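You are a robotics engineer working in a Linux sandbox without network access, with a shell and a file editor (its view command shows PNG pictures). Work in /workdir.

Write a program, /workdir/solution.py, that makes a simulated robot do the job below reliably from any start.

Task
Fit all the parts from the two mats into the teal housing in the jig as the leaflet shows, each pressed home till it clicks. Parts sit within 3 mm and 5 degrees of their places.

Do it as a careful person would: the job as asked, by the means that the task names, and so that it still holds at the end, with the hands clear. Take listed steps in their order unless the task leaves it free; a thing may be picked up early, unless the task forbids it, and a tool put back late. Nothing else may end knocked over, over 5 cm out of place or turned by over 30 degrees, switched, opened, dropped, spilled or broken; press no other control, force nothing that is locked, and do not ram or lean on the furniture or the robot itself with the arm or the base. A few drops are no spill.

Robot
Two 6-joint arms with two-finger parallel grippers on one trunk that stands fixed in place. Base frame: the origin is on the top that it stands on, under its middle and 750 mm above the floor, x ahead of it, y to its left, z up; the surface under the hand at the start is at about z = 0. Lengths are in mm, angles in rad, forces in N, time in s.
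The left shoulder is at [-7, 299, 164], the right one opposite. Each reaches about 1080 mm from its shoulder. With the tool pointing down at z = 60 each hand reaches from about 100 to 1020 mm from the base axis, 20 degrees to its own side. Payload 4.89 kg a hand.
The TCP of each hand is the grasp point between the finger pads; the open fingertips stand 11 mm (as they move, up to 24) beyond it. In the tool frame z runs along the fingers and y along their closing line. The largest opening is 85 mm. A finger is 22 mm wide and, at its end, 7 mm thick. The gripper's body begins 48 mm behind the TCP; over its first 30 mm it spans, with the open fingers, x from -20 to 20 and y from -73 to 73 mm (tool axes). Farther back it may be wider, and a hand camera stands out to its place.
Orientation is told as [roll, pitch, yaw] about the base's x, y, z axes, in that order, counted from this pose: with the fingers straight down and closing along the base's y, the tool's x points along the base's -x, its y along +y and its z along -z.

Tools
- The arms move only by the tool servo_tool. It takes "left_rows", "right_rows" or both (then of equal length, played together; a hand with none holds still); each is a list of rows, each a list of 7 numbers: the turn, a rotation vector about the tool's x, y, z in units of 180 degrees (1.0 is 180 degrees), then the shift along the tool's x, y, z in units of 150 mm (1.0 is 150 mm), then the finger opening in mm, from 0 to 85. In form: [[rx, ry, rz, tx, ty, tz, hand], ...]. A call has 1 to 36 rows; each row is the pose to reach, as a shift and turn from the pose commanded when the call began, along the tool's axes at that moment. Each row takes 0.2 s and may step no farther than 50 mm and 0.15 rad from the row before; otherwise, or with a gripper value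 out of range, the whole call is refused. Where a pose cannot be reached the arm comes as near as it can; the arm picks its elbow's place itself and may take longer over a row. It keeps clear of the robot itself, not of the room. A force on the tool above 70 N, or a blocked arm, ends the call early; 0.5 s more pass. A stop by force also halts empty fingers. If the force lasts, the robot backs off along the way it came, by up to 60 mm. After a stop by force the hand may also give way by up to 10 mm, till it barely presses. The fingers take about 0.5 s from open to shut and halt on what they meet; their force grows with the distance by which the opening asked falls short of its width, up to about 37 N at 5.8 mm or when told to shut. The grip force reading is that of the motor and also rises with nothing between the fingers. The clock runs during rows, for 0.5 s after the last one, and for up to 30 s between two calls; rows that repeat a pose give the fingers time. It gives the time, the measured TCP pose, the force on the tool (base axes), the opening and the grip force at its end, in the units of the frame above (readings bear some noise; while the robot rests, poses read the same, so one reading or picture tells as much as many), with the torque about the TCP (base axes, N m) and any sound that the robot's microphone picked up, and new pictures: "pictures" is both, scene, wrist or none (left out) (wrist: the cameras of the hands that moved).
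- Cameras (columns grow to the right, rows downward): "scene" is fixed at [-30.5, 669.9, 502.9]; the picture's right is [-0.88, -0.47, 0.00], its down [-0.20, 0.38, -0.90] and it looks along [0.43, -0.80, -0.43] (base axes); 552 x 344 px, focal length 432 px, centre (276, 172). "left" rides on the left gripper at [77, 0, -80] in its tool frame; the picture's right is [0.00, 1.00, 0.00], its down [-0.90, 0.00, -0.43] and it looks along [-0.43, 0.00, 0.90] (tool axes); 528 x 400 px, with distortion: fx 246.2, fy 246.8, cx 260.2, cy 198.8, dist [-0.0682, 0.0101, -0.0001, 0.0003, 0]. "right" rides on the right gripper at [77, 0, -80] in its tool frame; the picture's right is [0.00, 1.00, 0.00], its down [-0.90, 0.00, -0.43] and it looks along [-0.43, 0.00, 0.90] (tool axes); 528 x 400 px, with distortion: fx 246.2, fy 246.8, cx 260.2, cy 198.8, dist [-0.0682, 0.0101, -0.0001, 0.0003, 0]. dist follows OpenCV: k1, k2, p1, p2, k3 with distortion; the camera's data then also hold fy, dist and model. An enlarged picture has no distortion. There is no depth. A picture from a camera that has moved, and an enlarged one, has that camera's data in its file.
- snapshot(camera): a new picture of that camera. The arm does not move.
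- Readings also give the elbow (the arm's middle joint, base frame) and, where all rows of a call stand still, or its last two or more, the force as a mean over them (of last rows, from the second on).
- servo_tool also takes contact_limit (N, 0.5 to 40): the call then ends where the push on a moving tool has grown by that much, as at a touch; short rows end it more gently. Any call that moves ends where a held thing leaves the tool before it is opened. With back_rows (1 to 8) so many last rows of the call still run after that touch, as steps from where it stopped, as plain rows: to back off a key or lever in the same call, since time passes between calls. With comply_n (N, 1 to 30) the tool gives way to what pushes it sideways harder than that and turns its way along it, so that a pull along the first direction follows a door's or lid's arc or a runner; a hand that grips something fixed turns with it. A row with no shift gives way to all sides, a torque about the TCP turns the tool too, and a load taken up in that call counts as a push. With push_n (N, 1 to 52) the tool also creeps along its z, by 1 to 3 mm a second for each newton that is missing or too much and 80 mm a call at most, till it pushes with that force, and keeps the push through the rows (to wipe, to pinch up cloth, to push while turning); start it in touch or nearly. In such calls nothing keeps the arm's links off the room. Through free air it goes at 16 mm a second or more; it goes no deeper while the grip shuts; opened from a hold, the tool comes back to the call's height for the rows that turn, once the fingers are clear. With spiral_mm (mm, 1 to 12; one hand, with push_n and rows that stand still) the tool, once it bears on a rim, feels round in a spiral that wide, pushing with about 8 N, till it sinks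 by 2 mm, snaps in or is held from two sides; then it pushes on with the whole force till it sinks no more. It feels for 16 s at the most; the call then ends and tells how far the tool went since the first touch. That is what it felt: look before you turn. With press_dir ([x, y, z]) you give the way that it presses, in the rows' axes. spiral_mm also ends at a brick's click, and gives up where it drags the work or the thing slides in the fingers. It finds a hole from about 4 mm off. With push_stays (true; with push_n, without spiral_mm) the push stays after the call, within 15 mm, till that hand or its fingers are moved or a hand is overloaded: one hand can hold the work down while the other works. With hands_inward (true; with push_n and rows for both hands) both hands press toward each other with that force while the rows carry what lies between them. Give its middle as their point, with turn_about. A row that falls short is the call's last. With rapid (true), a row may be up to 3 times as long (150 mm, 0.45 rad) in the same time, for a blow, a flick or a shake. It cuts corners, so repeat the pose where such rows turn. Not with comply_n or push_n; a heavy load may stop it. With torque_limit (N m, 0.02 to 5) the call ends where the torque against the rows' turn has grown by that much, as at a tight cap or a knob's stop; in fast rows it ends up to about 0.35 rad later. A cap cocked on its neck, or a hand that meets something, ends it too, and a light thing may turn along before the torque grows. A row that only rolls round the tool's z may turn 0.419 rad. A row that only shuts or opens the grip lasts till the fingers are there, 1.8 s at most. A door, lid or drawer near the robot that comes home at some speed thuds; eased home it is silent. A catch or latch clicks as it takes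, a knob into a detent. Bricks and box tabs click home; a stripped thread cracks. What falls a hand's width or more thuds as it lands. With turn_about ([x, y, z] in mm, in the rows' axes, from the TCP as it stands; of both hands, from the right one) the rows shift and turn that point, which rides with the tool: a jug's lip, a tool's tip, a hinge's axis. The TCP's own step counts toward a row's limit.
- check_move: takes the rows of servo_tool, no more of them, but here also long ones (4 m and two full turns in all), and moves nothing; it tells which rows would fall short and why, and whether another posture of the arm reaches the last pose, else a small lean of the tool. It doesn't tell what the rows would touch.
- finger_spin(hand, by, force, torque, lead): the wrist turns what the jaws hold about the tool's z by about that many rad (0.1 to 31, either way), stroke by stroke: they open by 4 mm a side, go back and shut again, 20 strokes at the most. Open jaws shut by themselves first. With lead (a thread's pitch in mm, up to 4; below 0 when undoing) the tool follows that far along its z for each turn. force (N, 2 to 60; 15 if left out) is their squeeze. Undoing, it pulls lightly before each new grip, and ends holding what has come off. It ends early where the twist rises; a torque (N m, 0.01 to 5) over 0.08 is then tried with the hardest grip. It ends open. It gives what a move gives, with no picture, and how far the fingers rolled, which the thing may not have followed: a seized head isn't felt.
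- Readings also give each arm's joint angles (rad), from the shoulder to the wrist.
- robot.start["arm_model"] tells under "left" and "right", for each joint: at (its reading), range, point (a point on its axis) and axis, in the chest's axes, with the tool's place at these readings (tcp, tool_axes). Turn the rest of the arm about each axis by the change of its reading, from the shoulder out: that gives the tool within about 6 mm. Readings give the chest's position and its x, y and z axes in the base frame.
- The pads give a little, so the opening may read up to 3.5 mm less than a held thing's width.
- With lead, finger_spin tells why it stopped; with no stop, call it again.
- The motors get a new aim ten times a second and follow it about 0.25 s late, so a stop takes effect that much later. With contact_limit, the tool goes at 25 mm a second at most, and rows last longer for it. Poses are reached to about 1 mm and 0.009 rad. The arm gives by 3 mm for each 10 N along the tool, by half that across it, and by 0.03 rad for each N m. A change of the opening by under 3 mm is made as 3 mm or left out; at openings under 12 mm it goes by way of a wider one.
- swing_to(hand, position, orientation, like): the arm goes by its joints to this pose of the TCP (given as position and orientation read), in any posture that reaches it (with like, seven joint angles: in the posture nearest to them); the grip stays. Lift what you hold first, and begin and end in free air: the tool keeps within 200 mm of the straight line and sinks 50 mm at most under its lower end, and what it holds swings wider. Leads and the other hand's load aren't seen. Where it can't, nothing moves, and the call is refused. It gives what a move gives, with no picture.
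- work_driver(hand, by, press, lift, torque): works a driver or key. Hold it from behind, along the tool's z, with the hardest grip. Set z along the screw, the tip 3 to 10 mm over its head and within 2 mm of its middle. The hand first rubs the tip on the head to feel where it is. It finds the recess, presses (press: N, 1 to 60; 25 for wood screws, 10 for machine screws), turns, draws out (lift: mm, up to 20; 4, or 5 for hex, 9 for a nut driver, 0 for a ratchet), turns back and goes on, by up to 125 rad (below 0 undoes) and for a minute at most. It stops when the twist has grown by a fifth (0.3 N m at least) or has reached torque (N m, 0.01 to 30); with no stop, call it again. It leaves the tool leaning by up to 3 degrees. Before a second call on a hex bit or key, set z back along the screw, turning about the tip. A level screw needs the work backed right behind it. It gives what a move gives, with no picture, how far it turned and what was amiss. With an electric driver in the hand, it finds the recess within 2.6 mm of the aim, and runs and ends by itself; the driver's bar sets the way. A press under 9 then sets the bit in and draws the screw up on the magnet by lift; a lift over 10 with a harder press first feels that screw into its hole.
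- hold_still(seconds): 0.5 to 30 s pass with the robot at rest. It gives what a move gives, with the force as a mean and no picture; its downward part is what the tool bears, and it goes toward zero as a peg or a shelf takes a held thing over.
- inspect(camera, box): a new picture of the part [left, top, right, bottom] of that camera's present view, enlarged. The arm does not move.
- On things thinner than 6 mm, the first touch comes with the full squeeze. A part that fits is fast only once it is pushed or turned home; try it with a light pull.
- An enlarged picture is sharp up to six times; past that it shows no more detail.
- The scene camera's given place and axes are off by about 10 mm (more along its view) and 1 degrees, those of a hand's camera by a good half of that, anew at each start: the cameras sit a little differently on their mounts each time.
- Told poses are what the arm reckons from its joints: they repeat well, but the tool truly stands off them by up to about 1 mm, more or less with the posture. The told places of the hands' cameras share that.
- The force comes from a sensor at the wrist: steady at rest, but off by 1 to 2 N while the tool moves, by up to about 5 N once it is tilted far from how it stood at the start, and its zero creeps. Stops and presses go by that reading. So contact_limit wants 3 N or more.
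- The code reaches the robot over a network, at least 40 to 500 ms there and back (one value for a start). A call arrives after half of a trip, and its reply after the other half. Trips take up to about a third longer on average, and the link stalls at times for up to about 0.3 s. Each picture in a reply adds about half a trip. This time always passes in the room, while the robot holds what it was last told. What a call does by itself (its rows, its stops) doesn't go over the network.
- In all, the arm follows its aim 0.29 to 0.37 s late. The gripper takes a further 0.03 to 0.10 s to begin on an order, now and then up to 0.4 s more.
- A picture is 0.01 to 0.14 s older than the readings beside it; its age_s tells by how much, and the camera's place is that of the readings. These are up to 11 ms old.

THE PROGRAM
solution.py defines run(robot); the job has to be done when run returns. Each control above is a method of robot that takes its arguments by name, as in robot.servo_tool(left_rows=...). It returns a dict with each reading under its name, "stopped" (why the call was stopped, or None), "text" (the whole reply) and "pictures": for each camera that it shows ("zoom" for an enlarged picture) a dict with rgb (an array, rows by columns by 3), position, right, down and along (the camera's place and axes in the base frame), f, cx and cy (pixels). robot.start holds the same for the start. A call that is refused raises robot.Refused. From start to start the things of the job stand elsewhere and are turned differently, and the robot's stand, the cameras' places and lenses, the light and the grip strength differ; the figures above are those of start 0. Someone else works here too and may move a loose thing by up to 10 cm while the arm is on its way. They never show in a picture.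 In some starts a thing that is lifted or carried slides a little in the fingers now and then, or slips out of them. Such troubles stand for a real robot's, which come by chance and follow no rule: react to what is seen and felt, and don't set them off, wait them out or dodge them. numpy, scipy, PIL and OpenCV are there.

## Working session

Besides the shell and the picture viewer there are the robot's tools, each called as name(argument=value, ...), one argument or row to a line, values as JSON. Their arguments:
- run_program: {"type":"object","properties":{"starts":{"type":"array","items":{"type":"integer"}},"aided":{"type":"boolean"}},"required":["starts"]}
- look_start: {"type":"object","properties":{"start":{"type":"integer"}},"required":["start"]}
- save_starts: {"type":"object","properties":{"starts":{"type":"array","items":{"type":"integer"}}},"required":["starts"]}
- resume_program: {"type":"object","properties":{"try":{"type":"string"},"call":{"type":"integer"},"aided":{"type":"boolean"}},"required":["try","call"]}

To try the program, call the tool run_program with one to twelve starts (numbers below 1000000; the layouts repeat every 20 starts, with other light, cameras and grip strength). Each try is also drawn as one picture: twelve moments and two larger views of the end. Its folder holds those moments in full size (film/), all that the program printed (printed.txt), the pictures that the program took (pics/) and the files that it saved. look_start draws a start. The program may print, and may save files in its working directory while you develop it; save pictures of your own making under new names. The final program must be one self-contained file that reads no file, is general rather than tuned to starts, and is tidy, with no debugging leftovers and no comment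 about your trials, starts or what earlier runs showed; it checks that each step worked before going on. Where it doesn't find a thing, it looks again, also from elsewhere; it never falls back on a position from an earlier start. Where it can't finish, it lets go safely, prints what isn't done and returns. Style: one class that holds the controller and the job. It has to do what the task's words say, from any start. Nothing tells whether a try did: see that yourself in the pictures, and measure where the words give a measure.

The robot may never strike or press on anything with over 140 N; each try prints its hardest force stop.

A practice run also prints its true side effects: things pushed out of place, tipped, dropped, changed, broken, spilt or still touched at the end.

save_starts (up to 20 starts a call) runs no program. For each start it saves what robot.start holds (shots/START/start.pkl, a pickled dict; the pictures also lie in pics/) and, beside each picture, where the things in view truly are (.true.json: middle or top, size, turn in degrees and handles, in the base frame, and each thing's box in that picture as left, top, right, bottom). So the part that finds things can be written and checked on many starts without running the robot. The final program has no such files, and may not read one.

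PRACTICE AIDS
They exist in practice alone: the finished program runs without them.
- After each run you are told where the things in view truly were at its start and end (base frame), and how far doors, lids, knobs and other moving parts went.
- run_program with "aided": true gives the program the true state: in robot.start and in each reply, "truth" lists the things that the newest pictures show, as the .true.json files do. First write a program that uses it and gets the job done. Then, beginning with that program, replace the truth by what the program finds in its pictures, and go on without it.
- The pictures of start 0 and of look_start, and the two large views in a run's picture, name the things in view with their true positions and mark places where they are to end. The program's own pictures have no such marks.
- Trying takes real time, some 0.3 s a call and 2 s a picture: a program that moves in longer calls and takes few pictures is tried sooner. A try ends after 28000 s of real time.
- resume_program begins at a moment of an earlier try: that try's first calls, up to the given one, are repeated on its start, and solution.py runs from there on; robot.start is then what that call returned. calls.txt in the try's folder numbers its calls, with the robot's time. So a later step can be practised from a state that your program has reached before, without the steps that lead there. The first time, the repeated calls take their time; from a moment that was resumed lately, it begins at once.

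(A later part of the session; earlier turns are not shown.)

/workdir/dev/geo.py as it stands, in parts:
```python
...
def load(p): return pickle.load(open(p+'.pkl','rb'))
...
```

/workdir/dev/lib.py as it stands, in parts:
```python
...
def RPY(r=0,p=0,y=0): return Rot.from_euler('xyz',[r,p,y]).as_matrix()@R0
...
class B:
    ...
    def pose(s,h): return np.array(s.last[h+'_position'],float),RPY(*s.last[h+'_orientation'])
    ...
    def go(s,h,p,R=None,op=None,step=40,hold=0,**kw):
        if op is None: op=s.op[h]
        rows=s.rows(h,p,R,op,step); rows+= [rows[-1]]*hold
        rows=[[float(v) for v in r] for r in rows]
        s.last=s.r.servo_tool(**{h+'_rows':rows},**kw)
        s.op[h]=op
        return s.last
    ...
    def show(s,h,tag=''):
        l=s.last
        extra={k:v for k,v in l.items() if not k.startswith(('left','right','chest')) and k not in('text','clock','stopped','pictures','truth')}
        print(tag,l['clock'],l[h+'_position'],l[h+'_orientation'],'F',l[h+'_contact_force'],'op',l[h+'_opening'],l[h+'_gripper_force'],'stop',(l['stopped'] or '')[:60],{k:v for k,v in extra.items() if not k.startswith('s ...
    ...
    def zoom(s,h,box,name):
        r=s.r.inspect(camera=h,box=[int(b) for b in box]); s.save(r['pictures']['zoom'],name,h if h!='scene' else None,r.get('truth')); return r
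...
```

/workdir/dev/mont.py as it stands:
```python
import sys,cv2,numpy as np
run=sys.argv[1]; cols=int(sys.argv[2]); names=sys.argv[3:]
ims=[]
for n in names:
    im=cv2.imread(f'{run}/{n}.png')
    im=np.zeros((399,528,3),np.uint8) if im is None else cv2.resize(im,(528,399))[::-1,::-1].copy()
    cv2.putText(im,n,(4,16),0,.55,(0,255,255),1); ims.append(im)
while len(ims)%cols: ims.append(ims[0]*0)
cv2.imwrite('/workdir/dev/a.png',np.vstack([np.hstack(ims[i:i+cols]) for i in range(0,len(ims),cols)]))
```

```bash
cd /workdir; python3 - <<'E'
import pickle,json
s=pickle.load(open('shots/15/start.pkl','rb'))
print([k for k in s])
print(json.dumps(s['arm_model'])[:2500])
import glob
for f in sorted(glob.glob('shots/15/pics/*.true.json')): 
    t=json.load(open(f)); print(f); 
    for x in (t if isinstance(t,list) else t.get('things',t)): print('  ',x)
print(s['left_position'],s['left_joint angles'],s['right_position'])
E
cat dev/lib.py > solution.py; cat >> solution.py <<'E'
CAM=np.array([77,0,-80.])
def run(robot):
    b=B(robot); H=np.array([307,-70,12.])
    def box(h,pts):
        p,R=b.pose(h); q=(np.array(pts)-p)@R-CAM
        z=q@[-.43,0,.903]; u=260+246*q[:,1]/z; v=199+246*(q@[-.903,0,-.43])/z
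        return [max(0,u.min()),max(0,v.min()),min(528,u.max()),min(400,v.max())]
    HP=[H+[x,y,0] for x in(-90,90) for y in(-48,48)]
    def cal(h):
        sg=1
        for i,(yaw,pitch,over,z) in enumerate([(0,.444,1,110),(0,0,0,75),(0,0,1,70),(np.pi/2,0,1,60),(np.pi/2,0,0,60),(0,0,0,80),(-np.pi/2,0,1,60),(-np.pi/2,0,0,60)]):
            R=RPY(0,pitch,yaw); p=H-(R@CAM)*over; p[2]=z
            b.go(h,p,R,hold=2); b.show(h,'cal%d'%i)
            if i!=5: b.zoom(h,box(h,HP),f'{h}_c{i}')
        b.go(h,[*H[:2],90],RPY())
    def parts(h,P):
        for n,(x,y,sx,sy) in P.items():
            pts=[[x+a*(sx/2+4),y+c*(sy/2+4),14] for a in(-1,1) for c in(-1,1)]
            for tag,yaw,over,z in (('t',0,1,60),('o',0,0,60),('q',np.pi/2,0,60)):
                R=RPY(0,0,yaw); p=np.array([x,y,0])-(R@CAM)*over; p[2]=z
                b.go(h,p,R,hold=2)
                bx=np.array(box(h,pts)); c=(bx[:2]+bx[2:])/2; w=np.maximum((bx[2:]-bx[:2])/2,[44,33])
                b.zoom(h,[*(c-w),*(c+w)],f'{n}_{tag}')
    r=robot.check_move(left_rows=[[0,0,0,0,0,.5,85],[0,0,.9,0,0,.5,85],[0,0,-.9,-5,0,.5,85]]); print(r)
    r=robot.check_move(left_rows=[[0,0,0,0,0,.5,85],[0,0,.5,0,0,.5,85]]); print(r)
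    cal('left')
    parts('left',{'main':(361,87,18,18),'wide':(361,141,14,14),'ear':(362,193,10,18),'selfie':(362,241,11,11),'jack':(284,244,15,8),'coil':(284,182,44,40),'battery':(273,98,73,52),'loud':(177,89,16,21),'buzzer':(177,145,10,16),'long':(178,223,21,62)})
    b.go('left',[330,330,200],RPY())
    b.go('right',[330,-200,200],RPY())
    cal('right')
    parts('right',{'charge':(198,-237,28,39),'short':(208,-318,19,42),'aerial':(306,-312,33,12),'side':(304,-264,34,12),'link':(292,-217,99,9),'mainboard':(388,-229,26,46),'card':(391,-296,16,17),'shield':(393,-350,20,12)})
E
```

```text
['stopped', 'text', 'clock', 'left_position', 'left_orientation', 'left_contact_force', 'left_moment', 'left_opening', 'left_gripper_force', 'left_joint angles', 'left_elbow', 'right_position', 'right_orientation', 'right_contact_force', 'right_moment', 'right_opening', 'right_gripper_force', 'right_joint angles', 'right_elbow', 'chest position', 'chest axes', 'pictures', 'arm_model']
{"left": {"at": [-1.261, 0.12514, 0.0, 1.67395, 1.79891, 1.57062, -1.26083], "range": [[-2.96706, 2.96706], [-1.65806, 1.95477], [0.0, 0.0], [0.03491, 2.86234], [-1.15192, 4.76475], [-2.96706, 2.96706], [-3.05433, 3.05433]], "point": [[60.0, 420.0, 0.0], [191.4, 377.9, 0.0], [191.4, 377.9, 0.0], [82.8, 468.4, 421.7], [199.3, 832.0, 333.0], [320.2, 793.3, 333.0], [350.7, 888.5, 233.0]], "axis": [[0.0, 0.0, -1.0], [-0.9524, 0.3049, 0.0], [0.0, 0.0, 0.0], [-0.9524, 0.3049, 0.0], [0.9524, -0.3049, 0.0], [0.3049, 0.9524, -0.0002], [-0.0001, 0.0002, 1.0]], "slides": [false, false, false, false, false, false, false], "tcp": [350.8, 888.5, 90.9], "tool_axes": [[-1.0, -0.0001, -0.0001], [-0.0001, 1.0, -0.0002], [0.0001, -0.0002, -1.0]]}, "right": {"at": [0.69394, 0.10926, 0.0, 1.51582, 1.62595, 1.57097, 0.69447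], "range": [[-2.96706, 2.96706], [-1.65806, 1.95477], [0.0, 0.0], [0.03491, 2.86234], [-1.15192, 4.76475], [-2.96706, 2.96706], [-3.05433, 3.05433]], "point": [[60.0, -420.0, 0.0], [-28.3, -313.9, 0.0], [-28.3, -313.9, 0.0], [91.1, -385.0, 422.5], [392.0, -134.6, 401.2], [310.8, -37.0, 401.2], [387.8, 27.0, 301.3]], "axis": [[0.0, 0.0, 1.0], [-0.6396, 0.7687, 0.0], [0.0, 0.0, 0.0], [-0.6396, 0.7687, 0.0], [0.6396, -0.7687, 0.0], [-0.7687, -0.6396, -0.0008], [0.0007, 0.0004, -1.0]], "slides": [false, false, false, false, false, false, false], "tcp": [387.9, 27.0, 159.3], "tool_axes": [[-1.0, 0.0005, -0.0007], [0.0005, 1.0, 0.0004], [0.0007, 0.0004, -1.0]]}}
shots/15/pics/000_left.true.json
   {'name': 'main camera', 'centre': [294.0, 672.0, 15.0], 'size': [18.0, 18.0, 7.0], 'yaw': -104.0, 'tilt': 0, 'foot_top_z': [11.0, 18.0], 'box': [78, 94, 96, 113]}
   {'name': 'wide-angle camera', 'centre': [308.0, 724.0, 14.0], 'size': [14.0, 14.0, 6.0], 'yaw': -104.0, 'tilt': 0, 'foot_top_z': [11.0, 18.0], 'box': [122, 106, 136, 120]}
   {'name': 'earpiece speaker', 'centre': [321.0, 774.0, 14.0], 'size': [18.0, 10.0, 5.0], 'yaw': -104.0, 'tilt': 0, 'foot_top_z': [11.0, 16.0], 'box': [161, 117, 177, 128]}
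   {'name': 'selfie camera', 'centre': [333.0, 821.0, 14.0], 'size': [11.0, 11.0, 5.0], 'yaw': -104.0, 'tilt': 0, 'foot_top_z': [11.0, 16.0], 'box': [201, 127, 211, 137]}
   {'name': 'headphone socket', 'centre': [258.0, 842.0, 14.0], 'size': [8.0, 15.0, 5.0], 'yaw': -104.0, 'tilt': 0, 'foot_top_z': [11.0, 16.0], 'box': [213, 60, 223, 75]}
   {'name': 'mainboard', 'centre': [342.0, 360.0, 13.0], 'size': [46.0, 26.0, 4.0], 'yaw': -81.0, 'tilt': 0, 'foot_top_z': [11.0, 15.0]}
   {'name': 'battery pack', 'centre': [211.0, 703.0, 14.0], 'size': [52.0, 73.0, 6.0], 'yaw': -104.0, 'tilt': 0, 'foot_top_z': [11.0, 17.0], 'box': [67, -14, 122, 69]}
   {'name': 'side key module', 'centre': [261.0, 315.0, 13.0], 'size': [12.0, 34.0, 3.0], 'yaw': -81.0, 'tilt': 0, 'foot_top_z': [11.0, 14.0]}
   {'name': 'aerial module', 'centre': [269.0, 268.0, 13.0], 'size': [12.0, 33.0, 3.0], 'yaw': -81.0, 'tilt': 0, 'foot_top_z': [11.0, 14.0]}
   {'name': 'buzzer motor', 'centre': [130.0, 772.0, 13.0], 'size': [16.0, 10.0, 5.0], 'yaw': -104.0, 'tilt': 0, 'foot_top_z': [11.0, 16.0]}
   {'name': 'loudspeaker', 'centre': [116.0, 718.0, 14.0], 'size': [21.0, 16.0, 5.0], 'yaw': -104.0, 'tilt': 0, 'foot_top_z': [11.0, 16.0]}
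   {'name': 'card reader', 'centre': [352.0, 292.0, 12.0], 'size': [17.0, 16.0, 3.0], 'yaw': -81.0, 'tilt': 0, 'foot_top_z': [11.0, 14.0]}
   {'name': 'shield can', 'centre': [360.0, 239.0, 12.0], 'size': [12.0, 20.0, 3.0], 'yaw': -81.0, 'tilt': 0, 'foot_top_z': [11.0, 14.0]}
   {'name': 'charging coil', 'centre': [242.0, 782.0, 12.0], 'size': [40.0, 44.0, 2.0], 'yaw': -104.0, 'tilt': 0, 'foot_top_z': [11.0, 13.0], 'box': [149, 30, 187, 78]}
   {'name': 'link board', 'centre': [244.0, 361.0, 12.0], 'size': [9.0, 99.0, 3.0], 'yaw': -81.0, 'tilt': 0, 'foot_top_z': [11.0, 14.0]}
   {'name': 'short cover plate', 'centre': [172.0, 251.0, 12.0], 'size': [42.0, 19.0, 2.0], 'yaw': -81.0, 'tilt': 0, 'foot_top_z': [11.0, 13.0]}
shots/15/pics/000_right.true.json
   {'name': 'main camera', 'centre': [294.0, 672.0, 15.0], 'size': [18.0, 18.0, 7.0], 'yaw': -104.0, 'tilt': 0, 'foot_top_z': [11.0, 18.0]}
   {'name': 'wide-angle camera', 'centre': [308.0, 724.0, 14.0], 'size': [14.0, 14.0, 6.0], 'yaw': -104.0, 'tilt': 0, 'foot_top_z': [11.0, 18.0]}
   {'name': 'earpiece speaker', 'centre': [321.0, 774.0, 14.0], 'size': [18.0, 10.0, 5.0], 'yaw': -104.0, 'tilt': 0, 'foot_top_z': [11.0, 16.0]}
   {'name': 'selfie camera', 'centre': [333.0, 821.0, 14.0], 'size': [11.0, 11.0, 5.0], 'yaw': -104.0, 'tilt': 0, 'foot_top_z': [11.0, 16.0]}
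   {'name': 'headphone socket', 'centre': [258.0, 842.0, 14.0], 'size': [8.0, 15.0, 5.0], 'yaw': -104.0, 'tilt': 0, 'foot_top_z': [11.0, 16.0]}
   {'name': 'mainboard', 'centre': [342.0, 360.0, 13.0], 'size': [46.0, 26.0, 4.0], 'yaw': -81.0, 'tilt': 0, 'foot_top_z': [11.0, 15.0], 'box': [450, 101, 481, 123]}
   {'name': 'battery pack', 'centre': [211.0, 703.0, 14.0], 'size': [52.0, 73.0, 6.0], 'yaw': -104.0, 'tilt': 0, 'foot_top_z': [11.0, 17.0]}
   {'name': 'side key module', 'centre': [261.0, 315.0, 13.0], 'size': [12.0, 34.0, 3.0], 'yaw': -81.0, 'tilt': 0, 'foot_top_z': [11.0, 14.0], 'box': [446, 42, 460, 69]}
   {'name': 'aerial module', 'centre': [269.0, 268.0, 13.0], 'size': [12.0, 33.0, 3.0], 'yaw': -81.0, 'tilt': 0, 'foot_top_z': [11.0, 14.0], 'box': [415, 47, 428, 73]}
   {'name': 'buzzer motor', 'centre': [130.0, 772.0, 13.0], 'size': [16.0, 10.0, 5.0], 'yaw': -104.0, 'tilt': 0, 'foot_top_z': [11.0, 16.0]}
   {'name': 'loudspeaker', 'centre': [116.0, 718.0, 14.0], 'size': [21.0, 16.0, 5.0], 'yaw': -104.0, 'tilt': 0, 'foot_top_z': [11.0, 16.0]}
   {'name': 'card reader', 'centre': [352.0, 292.0, 12.0], 'size': [17.0, 16.0, 3.0], 'yaw': -81.0, 'tilt': 0, 'foot_top_z': [11.0, 14.0], 'box': [419, 112, 431, 124]}
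   {'name': 'shield can', 'centre': [360.0, 239.0, 12.0], 'size': [12.0, 20.0, 3.0], 'yaw': -81.0, 'tilt': 0, 'foot_top_z': [11.0, 14.0], 'box': [387, 115, 396, 129]}
   {'name': 'charging coil', 'centre': [242.0, 782.0, 12.0], 'size': [40.0, 44.0, 2.0], 'yaw': -104.0, 'tilt': 0, 'foot_top_z': [11.0, 13.0]}
   {'name': 'link board', 'centre': [244.0, 361.0, 12.0], 'size': [9.0, 99.0, 3.0], 'yaw': -81.0, 'tilt': 0, 'foot_top_z': [11.0, 14.0], 'box': [471, 4, 498, 82]}
   {'name': 'short cover plate', 'centre': [172.0, 251.0, 12.0], 'size': [42.0, 19.0, 2.0], 'yaw': -81.0, 'tilt': 0, 'foot_top_z': [11.0, 13.0], 'box': [409, -13, 436, -6]}
shots/15/pics/000_scene.true.json
   {'name': 'main camera', 'centre': [294.0, 672.0, 15.0], 'size': [18.0, 18.0, 7.0], 'yaw': -104.0, 'tilt': 0, 'foot_top_z': [11.0, 18.0], 'box': [216, 237, 230, 246]}
   {'name': 'wide-angle camera', 'centre': [308.0, 724.0, 14.0], 'size': [14.0, 14.0, 6.0], 'yaw': -104.0, 'tilt': 0, 'foot_top_z': [11.0, 18.0], 'box': [187, 244, 198, 252]}
   {'name': 'earpiece speaker', 'centre': [321.0, 774.0, 14.0], 'size': [18.0, 10.0, 5.0], 'yaw': -104.0, 'tilt': 0, 'foot_top_z': [11.0, 16.0], 'box': [155, 252, 168, 259]}
   {'name': 'selfie camera', 'centre': [333.0, 821.0, 14.0], 'size': [11.0, 11.0, 5.0], 'yaw': -104.0, 'tilt': 0, 'foot_top_z': [11.0, 16.0], 'box': [127, 259, 136, 266]}
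   {'name': 'headphone socket', 'centre': [258.0, 842.0, 14.0], 'size': [8.0, 15.0, 5.0], 'yaw': -104.0, 'tilt': 0, 'foot_top_z': [11.0, 16.0], 'box': [139, 279, 148, 288]}
   {'name': 'mainboard', 'centre': [342.0, 360.0, 13.0], 'size': [46.0, 26.0, 4.0], 'yaw': -81.0, 'tilt': 0, 'foot_top_z': [11.0, 15.0], 'box': [309, 193, 330, 201]}
   {'name': 'battery pack', 'centre': [211.0, 703.0, 14.0], 'size': [52.0, 73.0, 6.0], 'yaw': -104.0, 'tilt': 0, 'foot_top_z': [11.0, 17.0], 'box': [215, 249, 266, 277]}
   {'name': 'side key module', 'centre': [261.0, 315.0, 13.0], 'size': [12.0, 34.0, 3.0], 'yaw': -81.0, 'tilt': 0, 'foot_top_z': [11.0, 14.0], 'box': [353, 197, 369, 203]}
   {'name': 'aerial module', 'centre': [269.0, 268.0, 13.0], 'size': [12.0, 33.0, 3.0], 'yaw': -81.0, 'tilt': 0, 'foot_top_z': [11.0, 14.0], 'box': [363, 192, 378, 197]}
   {'name': 'buzzer motor', 'centre': [130.0, 772.0, 13.0], 'size': [16.0, 10.0, 5.0], 'yaw': -104.0, 'tilt': 0, 'foot_top_z': [11.0, 16.0], 'box': [234, 293, 248, 302]}
   {'name': 'loudspeaker', 'centre': [116.0, 718.0, 14.0], 'size': [21.0, 16.0, 5.0], 'yaw': -104.0, 'tilt': 0, 'foot_top_z': [11.0, 16.0], 'box': [268, 281, 287, 292]}
   {'name': 'card reader', 'centre': [352.0, 292.0, 12.0], 'size': [17.0, 16.0, 3.0], 'yaw': -81.0, 'tilt': 0, 'foot_top_z': [11.0, 14.0]}
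   {'name': 'shield can', 'centre': [360.0, 239.0, 12.0], 'size': [12.0, 20.0, 3.0], 'yaw': -81.0, 'tilt': 0, 'foot_top_z': [11.0, 14.0]}
   {'name': 'charging coil', 'centre': [242.0, 782.0, 12.0], 'size': [40.0, 44.0, 2.0], 'yaw': -104.0, 'tilt': 0, 'foot_top_z': [11.0, 13.0], 'box': [169, 265, 203, 283]}
   {'name': 'link board', 'centre': [244.0, 361.0, 12.0], 'size': [9.0, 99.0, 3.0], 'yaw': -81.0, 'tilt': 0, 'foot_top_z': [11.0, 14.0], 'box': [333, 201, 378, 212]}
   {'name': 'short cover plate', 'centre': [172.0, 251.0, 12.0], 'size': [42.0, 19.0, 2.0], 'yaw': -81.0, 'tilt': 0, 'foot_top_z': [11.0, 13.0]}
[350.8, 888.5, 255.1] [-1.26, 0.126, 0.0, 1.674, 1.799, 1.571, -1.26] [388.0, 26.9, 323.3]
```

run_program(
  starts=[0],
)

```text
start 0: the program ran to its end; ended at 229 s after 144 calls; force stops 0; side effects: none; picture: runs/011_start0/film.png
truly, at the start (base frame, mm): main camera middle [362.0, 87.0, 15.0], turned -91.0 degrees; wide-angle camera middle [362.0, 141.0, 14.0], turned -91.0 degrees; earpiece speaker middle [363.0, 193.0, 14.0], turned -91.0 degrees; selfie camera middle [363.0, 241.0, 14.0], turned -91.0 degrees; headphone socket middle [285.0, 244.0, 14.0], turned -91.0 degrees; mainboard middle [388.0, -229.0, 13.0], turned -88.0 degrees; battery pack middle [274.0, 98.0, 14.0], turned -91.0 degrees; side key module middle [304.0, -264.0, 13.0], turned -88.0 degrees; aerial module middle [306.0, -312.0, 13.0], turned -88.0 degrees; buzzer motor middle [178.0, 145.0, 13.0], turned -91.0 degrees; loudspeaker middle [178.0, 89.0, 14.0], turned -91.0 degrees; charging board middle [198.0, -237.0, 14.0], turned -88.0 degrees; card reader middle [391.0, -296.0, 12.0], turned -88.0 degrees; shield can middle [393.0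, -350.0, 12.0], turned -88.0 degrees; charging coil middle [285.0, 182.0, 12.0], turned -91.0 degrees; link board middle [292.0, -217.0, 12.0], turned -88.0 degrees
truly, at the end (base frame, mm): main camera middle [362.0, 87.0, 15.0], turned -91.0 degrees; wide-angle camera middle [362.0, 141.0, 14.0], turned -91.0 degrees; earpiece speaker middle [363.0, 193.0, 14.0], turned -91.0 degrees; selfie camera middle [363.0, 241.0, 14.0], turned -91.0 degrees; headphone socket middle [285.0, 244.0, 14.0], turned -91.0 degrees; mainboard middle [388.0, -229.0, 13.0], turned -88.0 degrees; battery pack middle [274.0, 98.0, 14.0], turned -91.0 degrees; side key module middle [304.0, -264.0, 13.0], turned -88.0 degrees; aerial module middle [306.0, -312.0, 13.0], turned -88.0 degrees; charging board middle [198.0, -237.0, 14.0], turned -88.0 degrees; card reader middle [391.0, -296.0, 12.0], turned -88.0 degrees; shield can middle [393.0, -350.0, 12.0], turned -88.0 degrees; charging coil middle [285.0, 182.0, 12.0], turned -91.0 degrees; link board middle [292.0, -217.0, 12.0], turned -88.0 degrees; short cover plate middle [208.0, -318.0, 12.0], turned -88.0 degrees; parts mat middle [299.0, -296.0, 6.0], turned -88.0 degrees
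{'stopped': None, 'text': 'left hand would fall short: row 3 (row 3: joint 3 at its end (1 is at the shoulder); short by 379.0 mm and 2.845 rad; no clear posture reaches the last pose from here)', 'left hand would fall short': 'row 3 (row 3: joint 3 at its end (1 is at the shoulder); short by 379.0 mm and 2.845 rad; no clear posture reaches the last pose from here)', 'pictures': {}}
{'stopped': None, 'text': 'every row is in reach', 'every row is in reach': '', 'pictures': {}}
cal0 2.9 [341.6, -70.1, 110.0] [0.002, 0.44, -0.002] F [-0.8, 0.3, 0.4] op 85.2 0.0 stop  {}
cal1 5.1 [307.6, -70.2, 75.1] [0.001, 0.005, 0.003] F [-0.1, -0.4, 0.4] op 85.2 0.0 stop  {}
cal2 7.0 [383.8, -69.8, 70.5] [-0.007, 0.0, 0.004] F [-0.8, -0.2, -0.2] op 85.2 0.1 stop  {}
cal3 11.0 [307.0, 6.9, 60.3] [0.0, -0.004, 1.565] F [0.0, -0.9, -0.2] op 85.2 0.0 stop  {}
cal4 12.9 [307.2, -70.2, 59.5] [0.0, -0.003, 1.574] F [-0.2, 0.3, 0.0] op 85.2 0.1 stop  {}
cal5 16.9 [306.8, -69.7, 79.8] [-0.005, -0.002, -0.002] F [-0.4, 0.0, -1.0] op 85.2 0.2 stop  {}
cal6 20.7 [307.0, -147.0, 60.0] [0.0, 0.003, -1.567] F [0.0, 0.2, 0.0] op 85.2 0.1 stop  {}
cal7 22.6 [307.4, -69.8, 60.2] [0.0, 0.0, -1.578] F [-0.4, -0.8, -0.3] op 85.2 0.0 stop  {}
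cal0 132.6 [342.4, -69.4, 110.7] [0.005, 0.45, -0.002] F [-0.7, 0.8, 1.2] op 85.2 0.0 stop  {}
cal1 134.8 [307.0, -69.9, 75.3] [0.003, 0.0, 0.002] F [0.6, 1.2, 0.6] op 85.2 0.1 stop  {}
cal2 136.7 [384.4, -70.2, 69.7] [-0.005, -0.003, 0.002] F [0.1, 0.4, 0.5] op 85.2 0.0 stop  {}
cal3 140.7 [306.7, 6.9, 60.1] [0.002, -0.004, 1.571] F [1.2, 0.8, 0.0] op 85.2 0.1 stop  {}
cal4 142.6 [307.5, -69.8, 60.3] [-0.004, 0.003, 1.569] F [0.5, 1.2, 0.2] op 85.2 0.0 stop  {}
cal5 146.6 [307.1, -69.8, 80.4] [0.002, 0.0, 0.005] F [0.4, 0.7, 0.4] op 85.2 0.0 stop  {}
cal6 150.4 [306.5, -147.2, 59.7] [-0.002, 0.002, -1.573] F [0.4, 0.9, 0.9] op 85.2 0.0 stop  {}
cal7 152.2 [306.2, -69.6, 59.7] [-0.002, -0.005, -1.572] F [0.2, 0.1, 0.5] op 85.2 0.1 stop  {}
```

```bash
cd /workdir; grep -n inspect runs/011_start0/calls.txt | head -12; ls runs/011_start0/pics | head; python3 - <<'E'
import pickle,numpy as np,json,glob
for n in ['left_c0','left_c1','left_c2','left_c3','main_t','main_o']:
    d=pickle.load(open(f'runs/011_start0/{n}.pkl','rb')); f=d['f'];H,W=d['rgb'].shape[:2]
    x=(np.array([0,W])-d['cx'])/f; y=(np.array([0,H])-d['cy'])/f
    print(n,d['rgb'].shape,{k:v for k,v in d.items() if k not in('rgb','tool','truth')},'ideal box',(x*246.2+260.2).round(1),(y*246.8+198.8).round(1))
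from scipy.spatial.transform import Rotation as Rot
for i in range(0,20,3):
    s=pickle.load(open(f'shots/{i}/start.pkl','rb'))
    for h in('left','right'):
        d=s['pictures'][h]; R=Rot.from_euler('xyz',s[h+'_orientation']).as_matrix()@np.diag([-1,1,-1])
        print(i,h,d['f'],d.get('fy'),d['cx'],d['cy'],d.get('dist'),(R.T@(np.array(d['position'])-s[h+'_position'])).round(1),(R.T@d['along']).round(3),d['rgb'].shape)
E
cat $(ls runs/011_start0/pics/*.json | sed -n 4p)
```

```text
4:4 3.0 s inspect
6:6 5.3 s inspect
8:8 7.2 s inspect
10:10 11.2 s inspect
12:12 13.1 s inspect
15:15 20.9 s inspect
17:17 22.7 s inspect
20:20 28.8 s inspect
22:22 30.6 s inspect
24:24 34.7 s inspect
26:26 38.7 s inspect
28:28 40.6 s inspect
000_left.json
000_left.png
000_right.json
000_right.png
000_scene.json
000_scene.png
004_zoom.json
004_zoom.png
007_zoom.json
007_zoom.png
left_c0 (399, 528, 3) {'position': array([305.3, -70.6, 215.9]), 'right': array([0.0024, 1.    , 0.0016]), 'down': array([ 1.    , -0.0024,  0.0049]), 'along': array([ 0.0049,  0.0016, -1.    ]), 'f': 442.0, 'cx': 265.2, 'cy': 200.0, 'age_s': 0.041, 'op': 85.2} ideal box [112.5 406.6] [ 87.1 309.9]
left_c1 (399, 528, 3) {'position': array([230.4, -71.2, 156. ]), 'right': array([-0.0035,  1.    ,  0.001 ]), 'down': array([0.9052, 0.0028, 0.425 ]), 'along': array([ 0.425 ,  0.0024, -0.9052]), 'f': 373.5, 'cx': 263.6, 'cy': 229.8, 'age_s': 0.034, 'op': 85.2} ideal box [ 86.4 434.5] [ 47.  310.6]
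left_c2 (399, 528, 3) {'position': array([306.2, -70. , 151.2]), 'right': array([-0.0025,  1.    , -0.0069]), 'down': array([0.903 , 0.0053, 0.4296]), 'along': array([ 0.4297, -0.0051, -0.903 ]), 'f': 400.7, 'cx': 260.0, 'cy': 344.1, 'age_s': 0.026, 'op': 85.2} ideal box [100.4 424.9] [-13.1 232.6]
left_c3 (399, 528, 3) {'position': array([305.8, -70.7, 140.6]), 'right': array([-1.    ,  0.0063, -0.    ]), 'down': array([0.0057, 0.9011, 0.4336]), 'along': array([ 0.0028,  0.4336, -0.9011]), 'f': 252.0, 'cx': 267.0, 'cy': 232.8, 'age_s': 0.037, 'op': 85.2} ideal box [ -0.7 515.2] [-29.2 361.6]
main_t (399, 528, 3) {'position': array([360.5,  86.9, 141.5]), 'right': array([-0.0034,  1.    , -0.0027]), 'down': array([0.9038, 0.0043, 0.4279]), 'along': array([ 0.4279, -0.001 , -0.9038]), 'f': 1417.1, 'cx': 271.3, 'cy': 890.3, 'age_s': 0.052, 'op': 85.2} ideal box [213.1 304.8] [ 43.7 113.2]
main_o (399, 528, 3) {'position': array([283. ,  87.3, 139.6]), 'right': array([0.0052, 1.    , 0.0018]), 'down': array([ 0.9006, -0.0055,  0.4346]), 'along': array([ 4.346e-01, -7.000e-04, -9.006e-01]), 'f': 1468.3, 'cx': 271.3, 'cy': 54.6, 'age_s': 0.03, 'op': 85.2} ideal box [214.7 303.2] [189.6 256.7]
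0 left 246.2 246.8 260.2 198.8 [-0.0682  0.0101 -0.0001  0.0003  0.    ] [ 77.8  -0.8 -80.8] [-0.429 -0.     0.903] (400, 528, 3)
0 right 246.2 246.8 260.2 198.8 [-0.0682  0.0101 -0.0001  0.0003  0.    ] [ 77.7   0.2 -79.6] [-0.431 -0.     0.902] (400, 528, 3)
3 left 246.2 246.8 260.2 198.8 [-0.0682  0.0101 -0.0001  0.0003  0.    ] [ 77.8   0.  -80.8] [-0.429  0.     0.903] (400, 528, 3)
3 right 246.2 246.8 260.2 198.8 [-0.0682  0.0101 -0.0001  0.0003  0.    ] [ 77.4   0.8 -79.7] [-0.43   0.     0.903] (400, 528, 3)
6 left 246.2 246.8 260.2 198.8 [-0.0682  0.0101 -0.0001  0.0003  0.    ] [ 76.5  -0.2 -80.5] [-0.429  0.001  0.903] (400, 528, 3)
6 right 246.2 246.8 260.2 198.8 [-0.0682  0.0101 -0.0001  0.0003  0.    ] [ 76.7  -0.4 -80. ] [-0.429  0.     0.903] (400, 528, 3)
9 left 246.2 246.8 260.2 198.8 [-0.0682  0.0101 -0.0001  0.0003  0.    ] [ 77.8   0.2 -80.6] [-0.429  0.001  0.903] (400, 528, 3)
9 right 246.2 246.8 260.2 198.8 [-0.0682  0.0101 -0.0001  0.0003  0.    ] [ 77.4   0.6 -79.8] [-0.429  0.     0.904] (400, 528, 3)
12 left 246.2 246.8 260.2 198.8 [-0.0682  0.0101 -0.0001  0.0003  0.    ] [ 76.4   0.  -80.5] [-0.431 -0.001  0.902] (400, 528, 3)
12 right 246.2 246.8 260.2 198.8 [-0.0682  0.0101 -0.0001  0.0003  0.    ] [ 76.5  -0.3 -79.9] [-0.431  0.001  0.902] (400, 528, 3)
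15 left 246.2 246.8 260.2 198.8 [-0.0682  0.0101 -0.0001  0.0003  0.    ] [ 77.4   0.4 -80.2] [-0.429 -0.001  0.903] (400, 528, 3)
15 right 246.2 246.8 260.2 198.8 [-0.0682  0.0101 -0.0001  0.0003  0.    ] [ 77.    0.7 -80. ] [-0.43  -0.     0.903] (400, 528, 3)
18 left 246.2 246.8 260.2 198.8 [-0.0682  0.0101 -0.0001  0.0003  0.    ] [ 76.5  -0.7 -80.5] [-0.43  -0.001  0.903] (400, 528, 3)
18 right 246.2 246.8 260.2 198.8 [-0.0682  0.0101 -0.0001  0.0003  0.    ] [ 76.9  -0.6 -79.9] [-0.431  0.001  0.902] (400, 528, 3)
{"position": [305.3, -70.6, 215.9], "right": [0.0024, 1.0, 0.0016], "down": [1.0, -0.0024, 0.0049], "along": [0.0049, 0.0016, -1.0], "f": 442.0, "cx": 265.2, "cy": 200.0, "age_s": 0.041}
```

```bash
cd /workdir; python3 -c "
import numpy as np
np.set_printoptions(precision=2,suppress=True)
x=np.load('dev/fit2.npy'); print(x[:9])
for n,p in zip('main wide ear selfie jack mainboard battery side aerial buzzer loud charge'.split(),x[9:57].reshape(12,4)): print(n,p+[1,0,0,0])
"; python3 dev/mont.py runs/011_start0 4 left_c0 left_c1 left_c2 left_c3 left_c4 left_c6 left_c7 right_c1 short_t short_o short_q aerial_t link_t link_o link_q long_o
```

```text
[ 2.17 -0.95 -6.06  0.    0.01 -0.    0.   12.2  13.6 ]
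main [66.98 24.03 18.54 18.56]
wide [46.   24.03 14.53 14.56]
ear [71.96  1.02 10.54 18.56]
selfie [ 71.44 -16.47  11.53  11.57]
jack [ 69.44 -28.97  15.51   8.55]
mainboard [ 45.97 -10.96  26.53  46.56]
battery [-7.49  8.07 73.52 52.58]
side [ 10.99 -27.7   34.53  13.06]
aerial [-27.48 -27.68  33.54  13.06]
buzzer [-52.94  25.1   10.54  16.58]
loud [-68.08  22.59  18.32  21.59]
charge [-62.98 -14.41  28.58  39.6 ]
```

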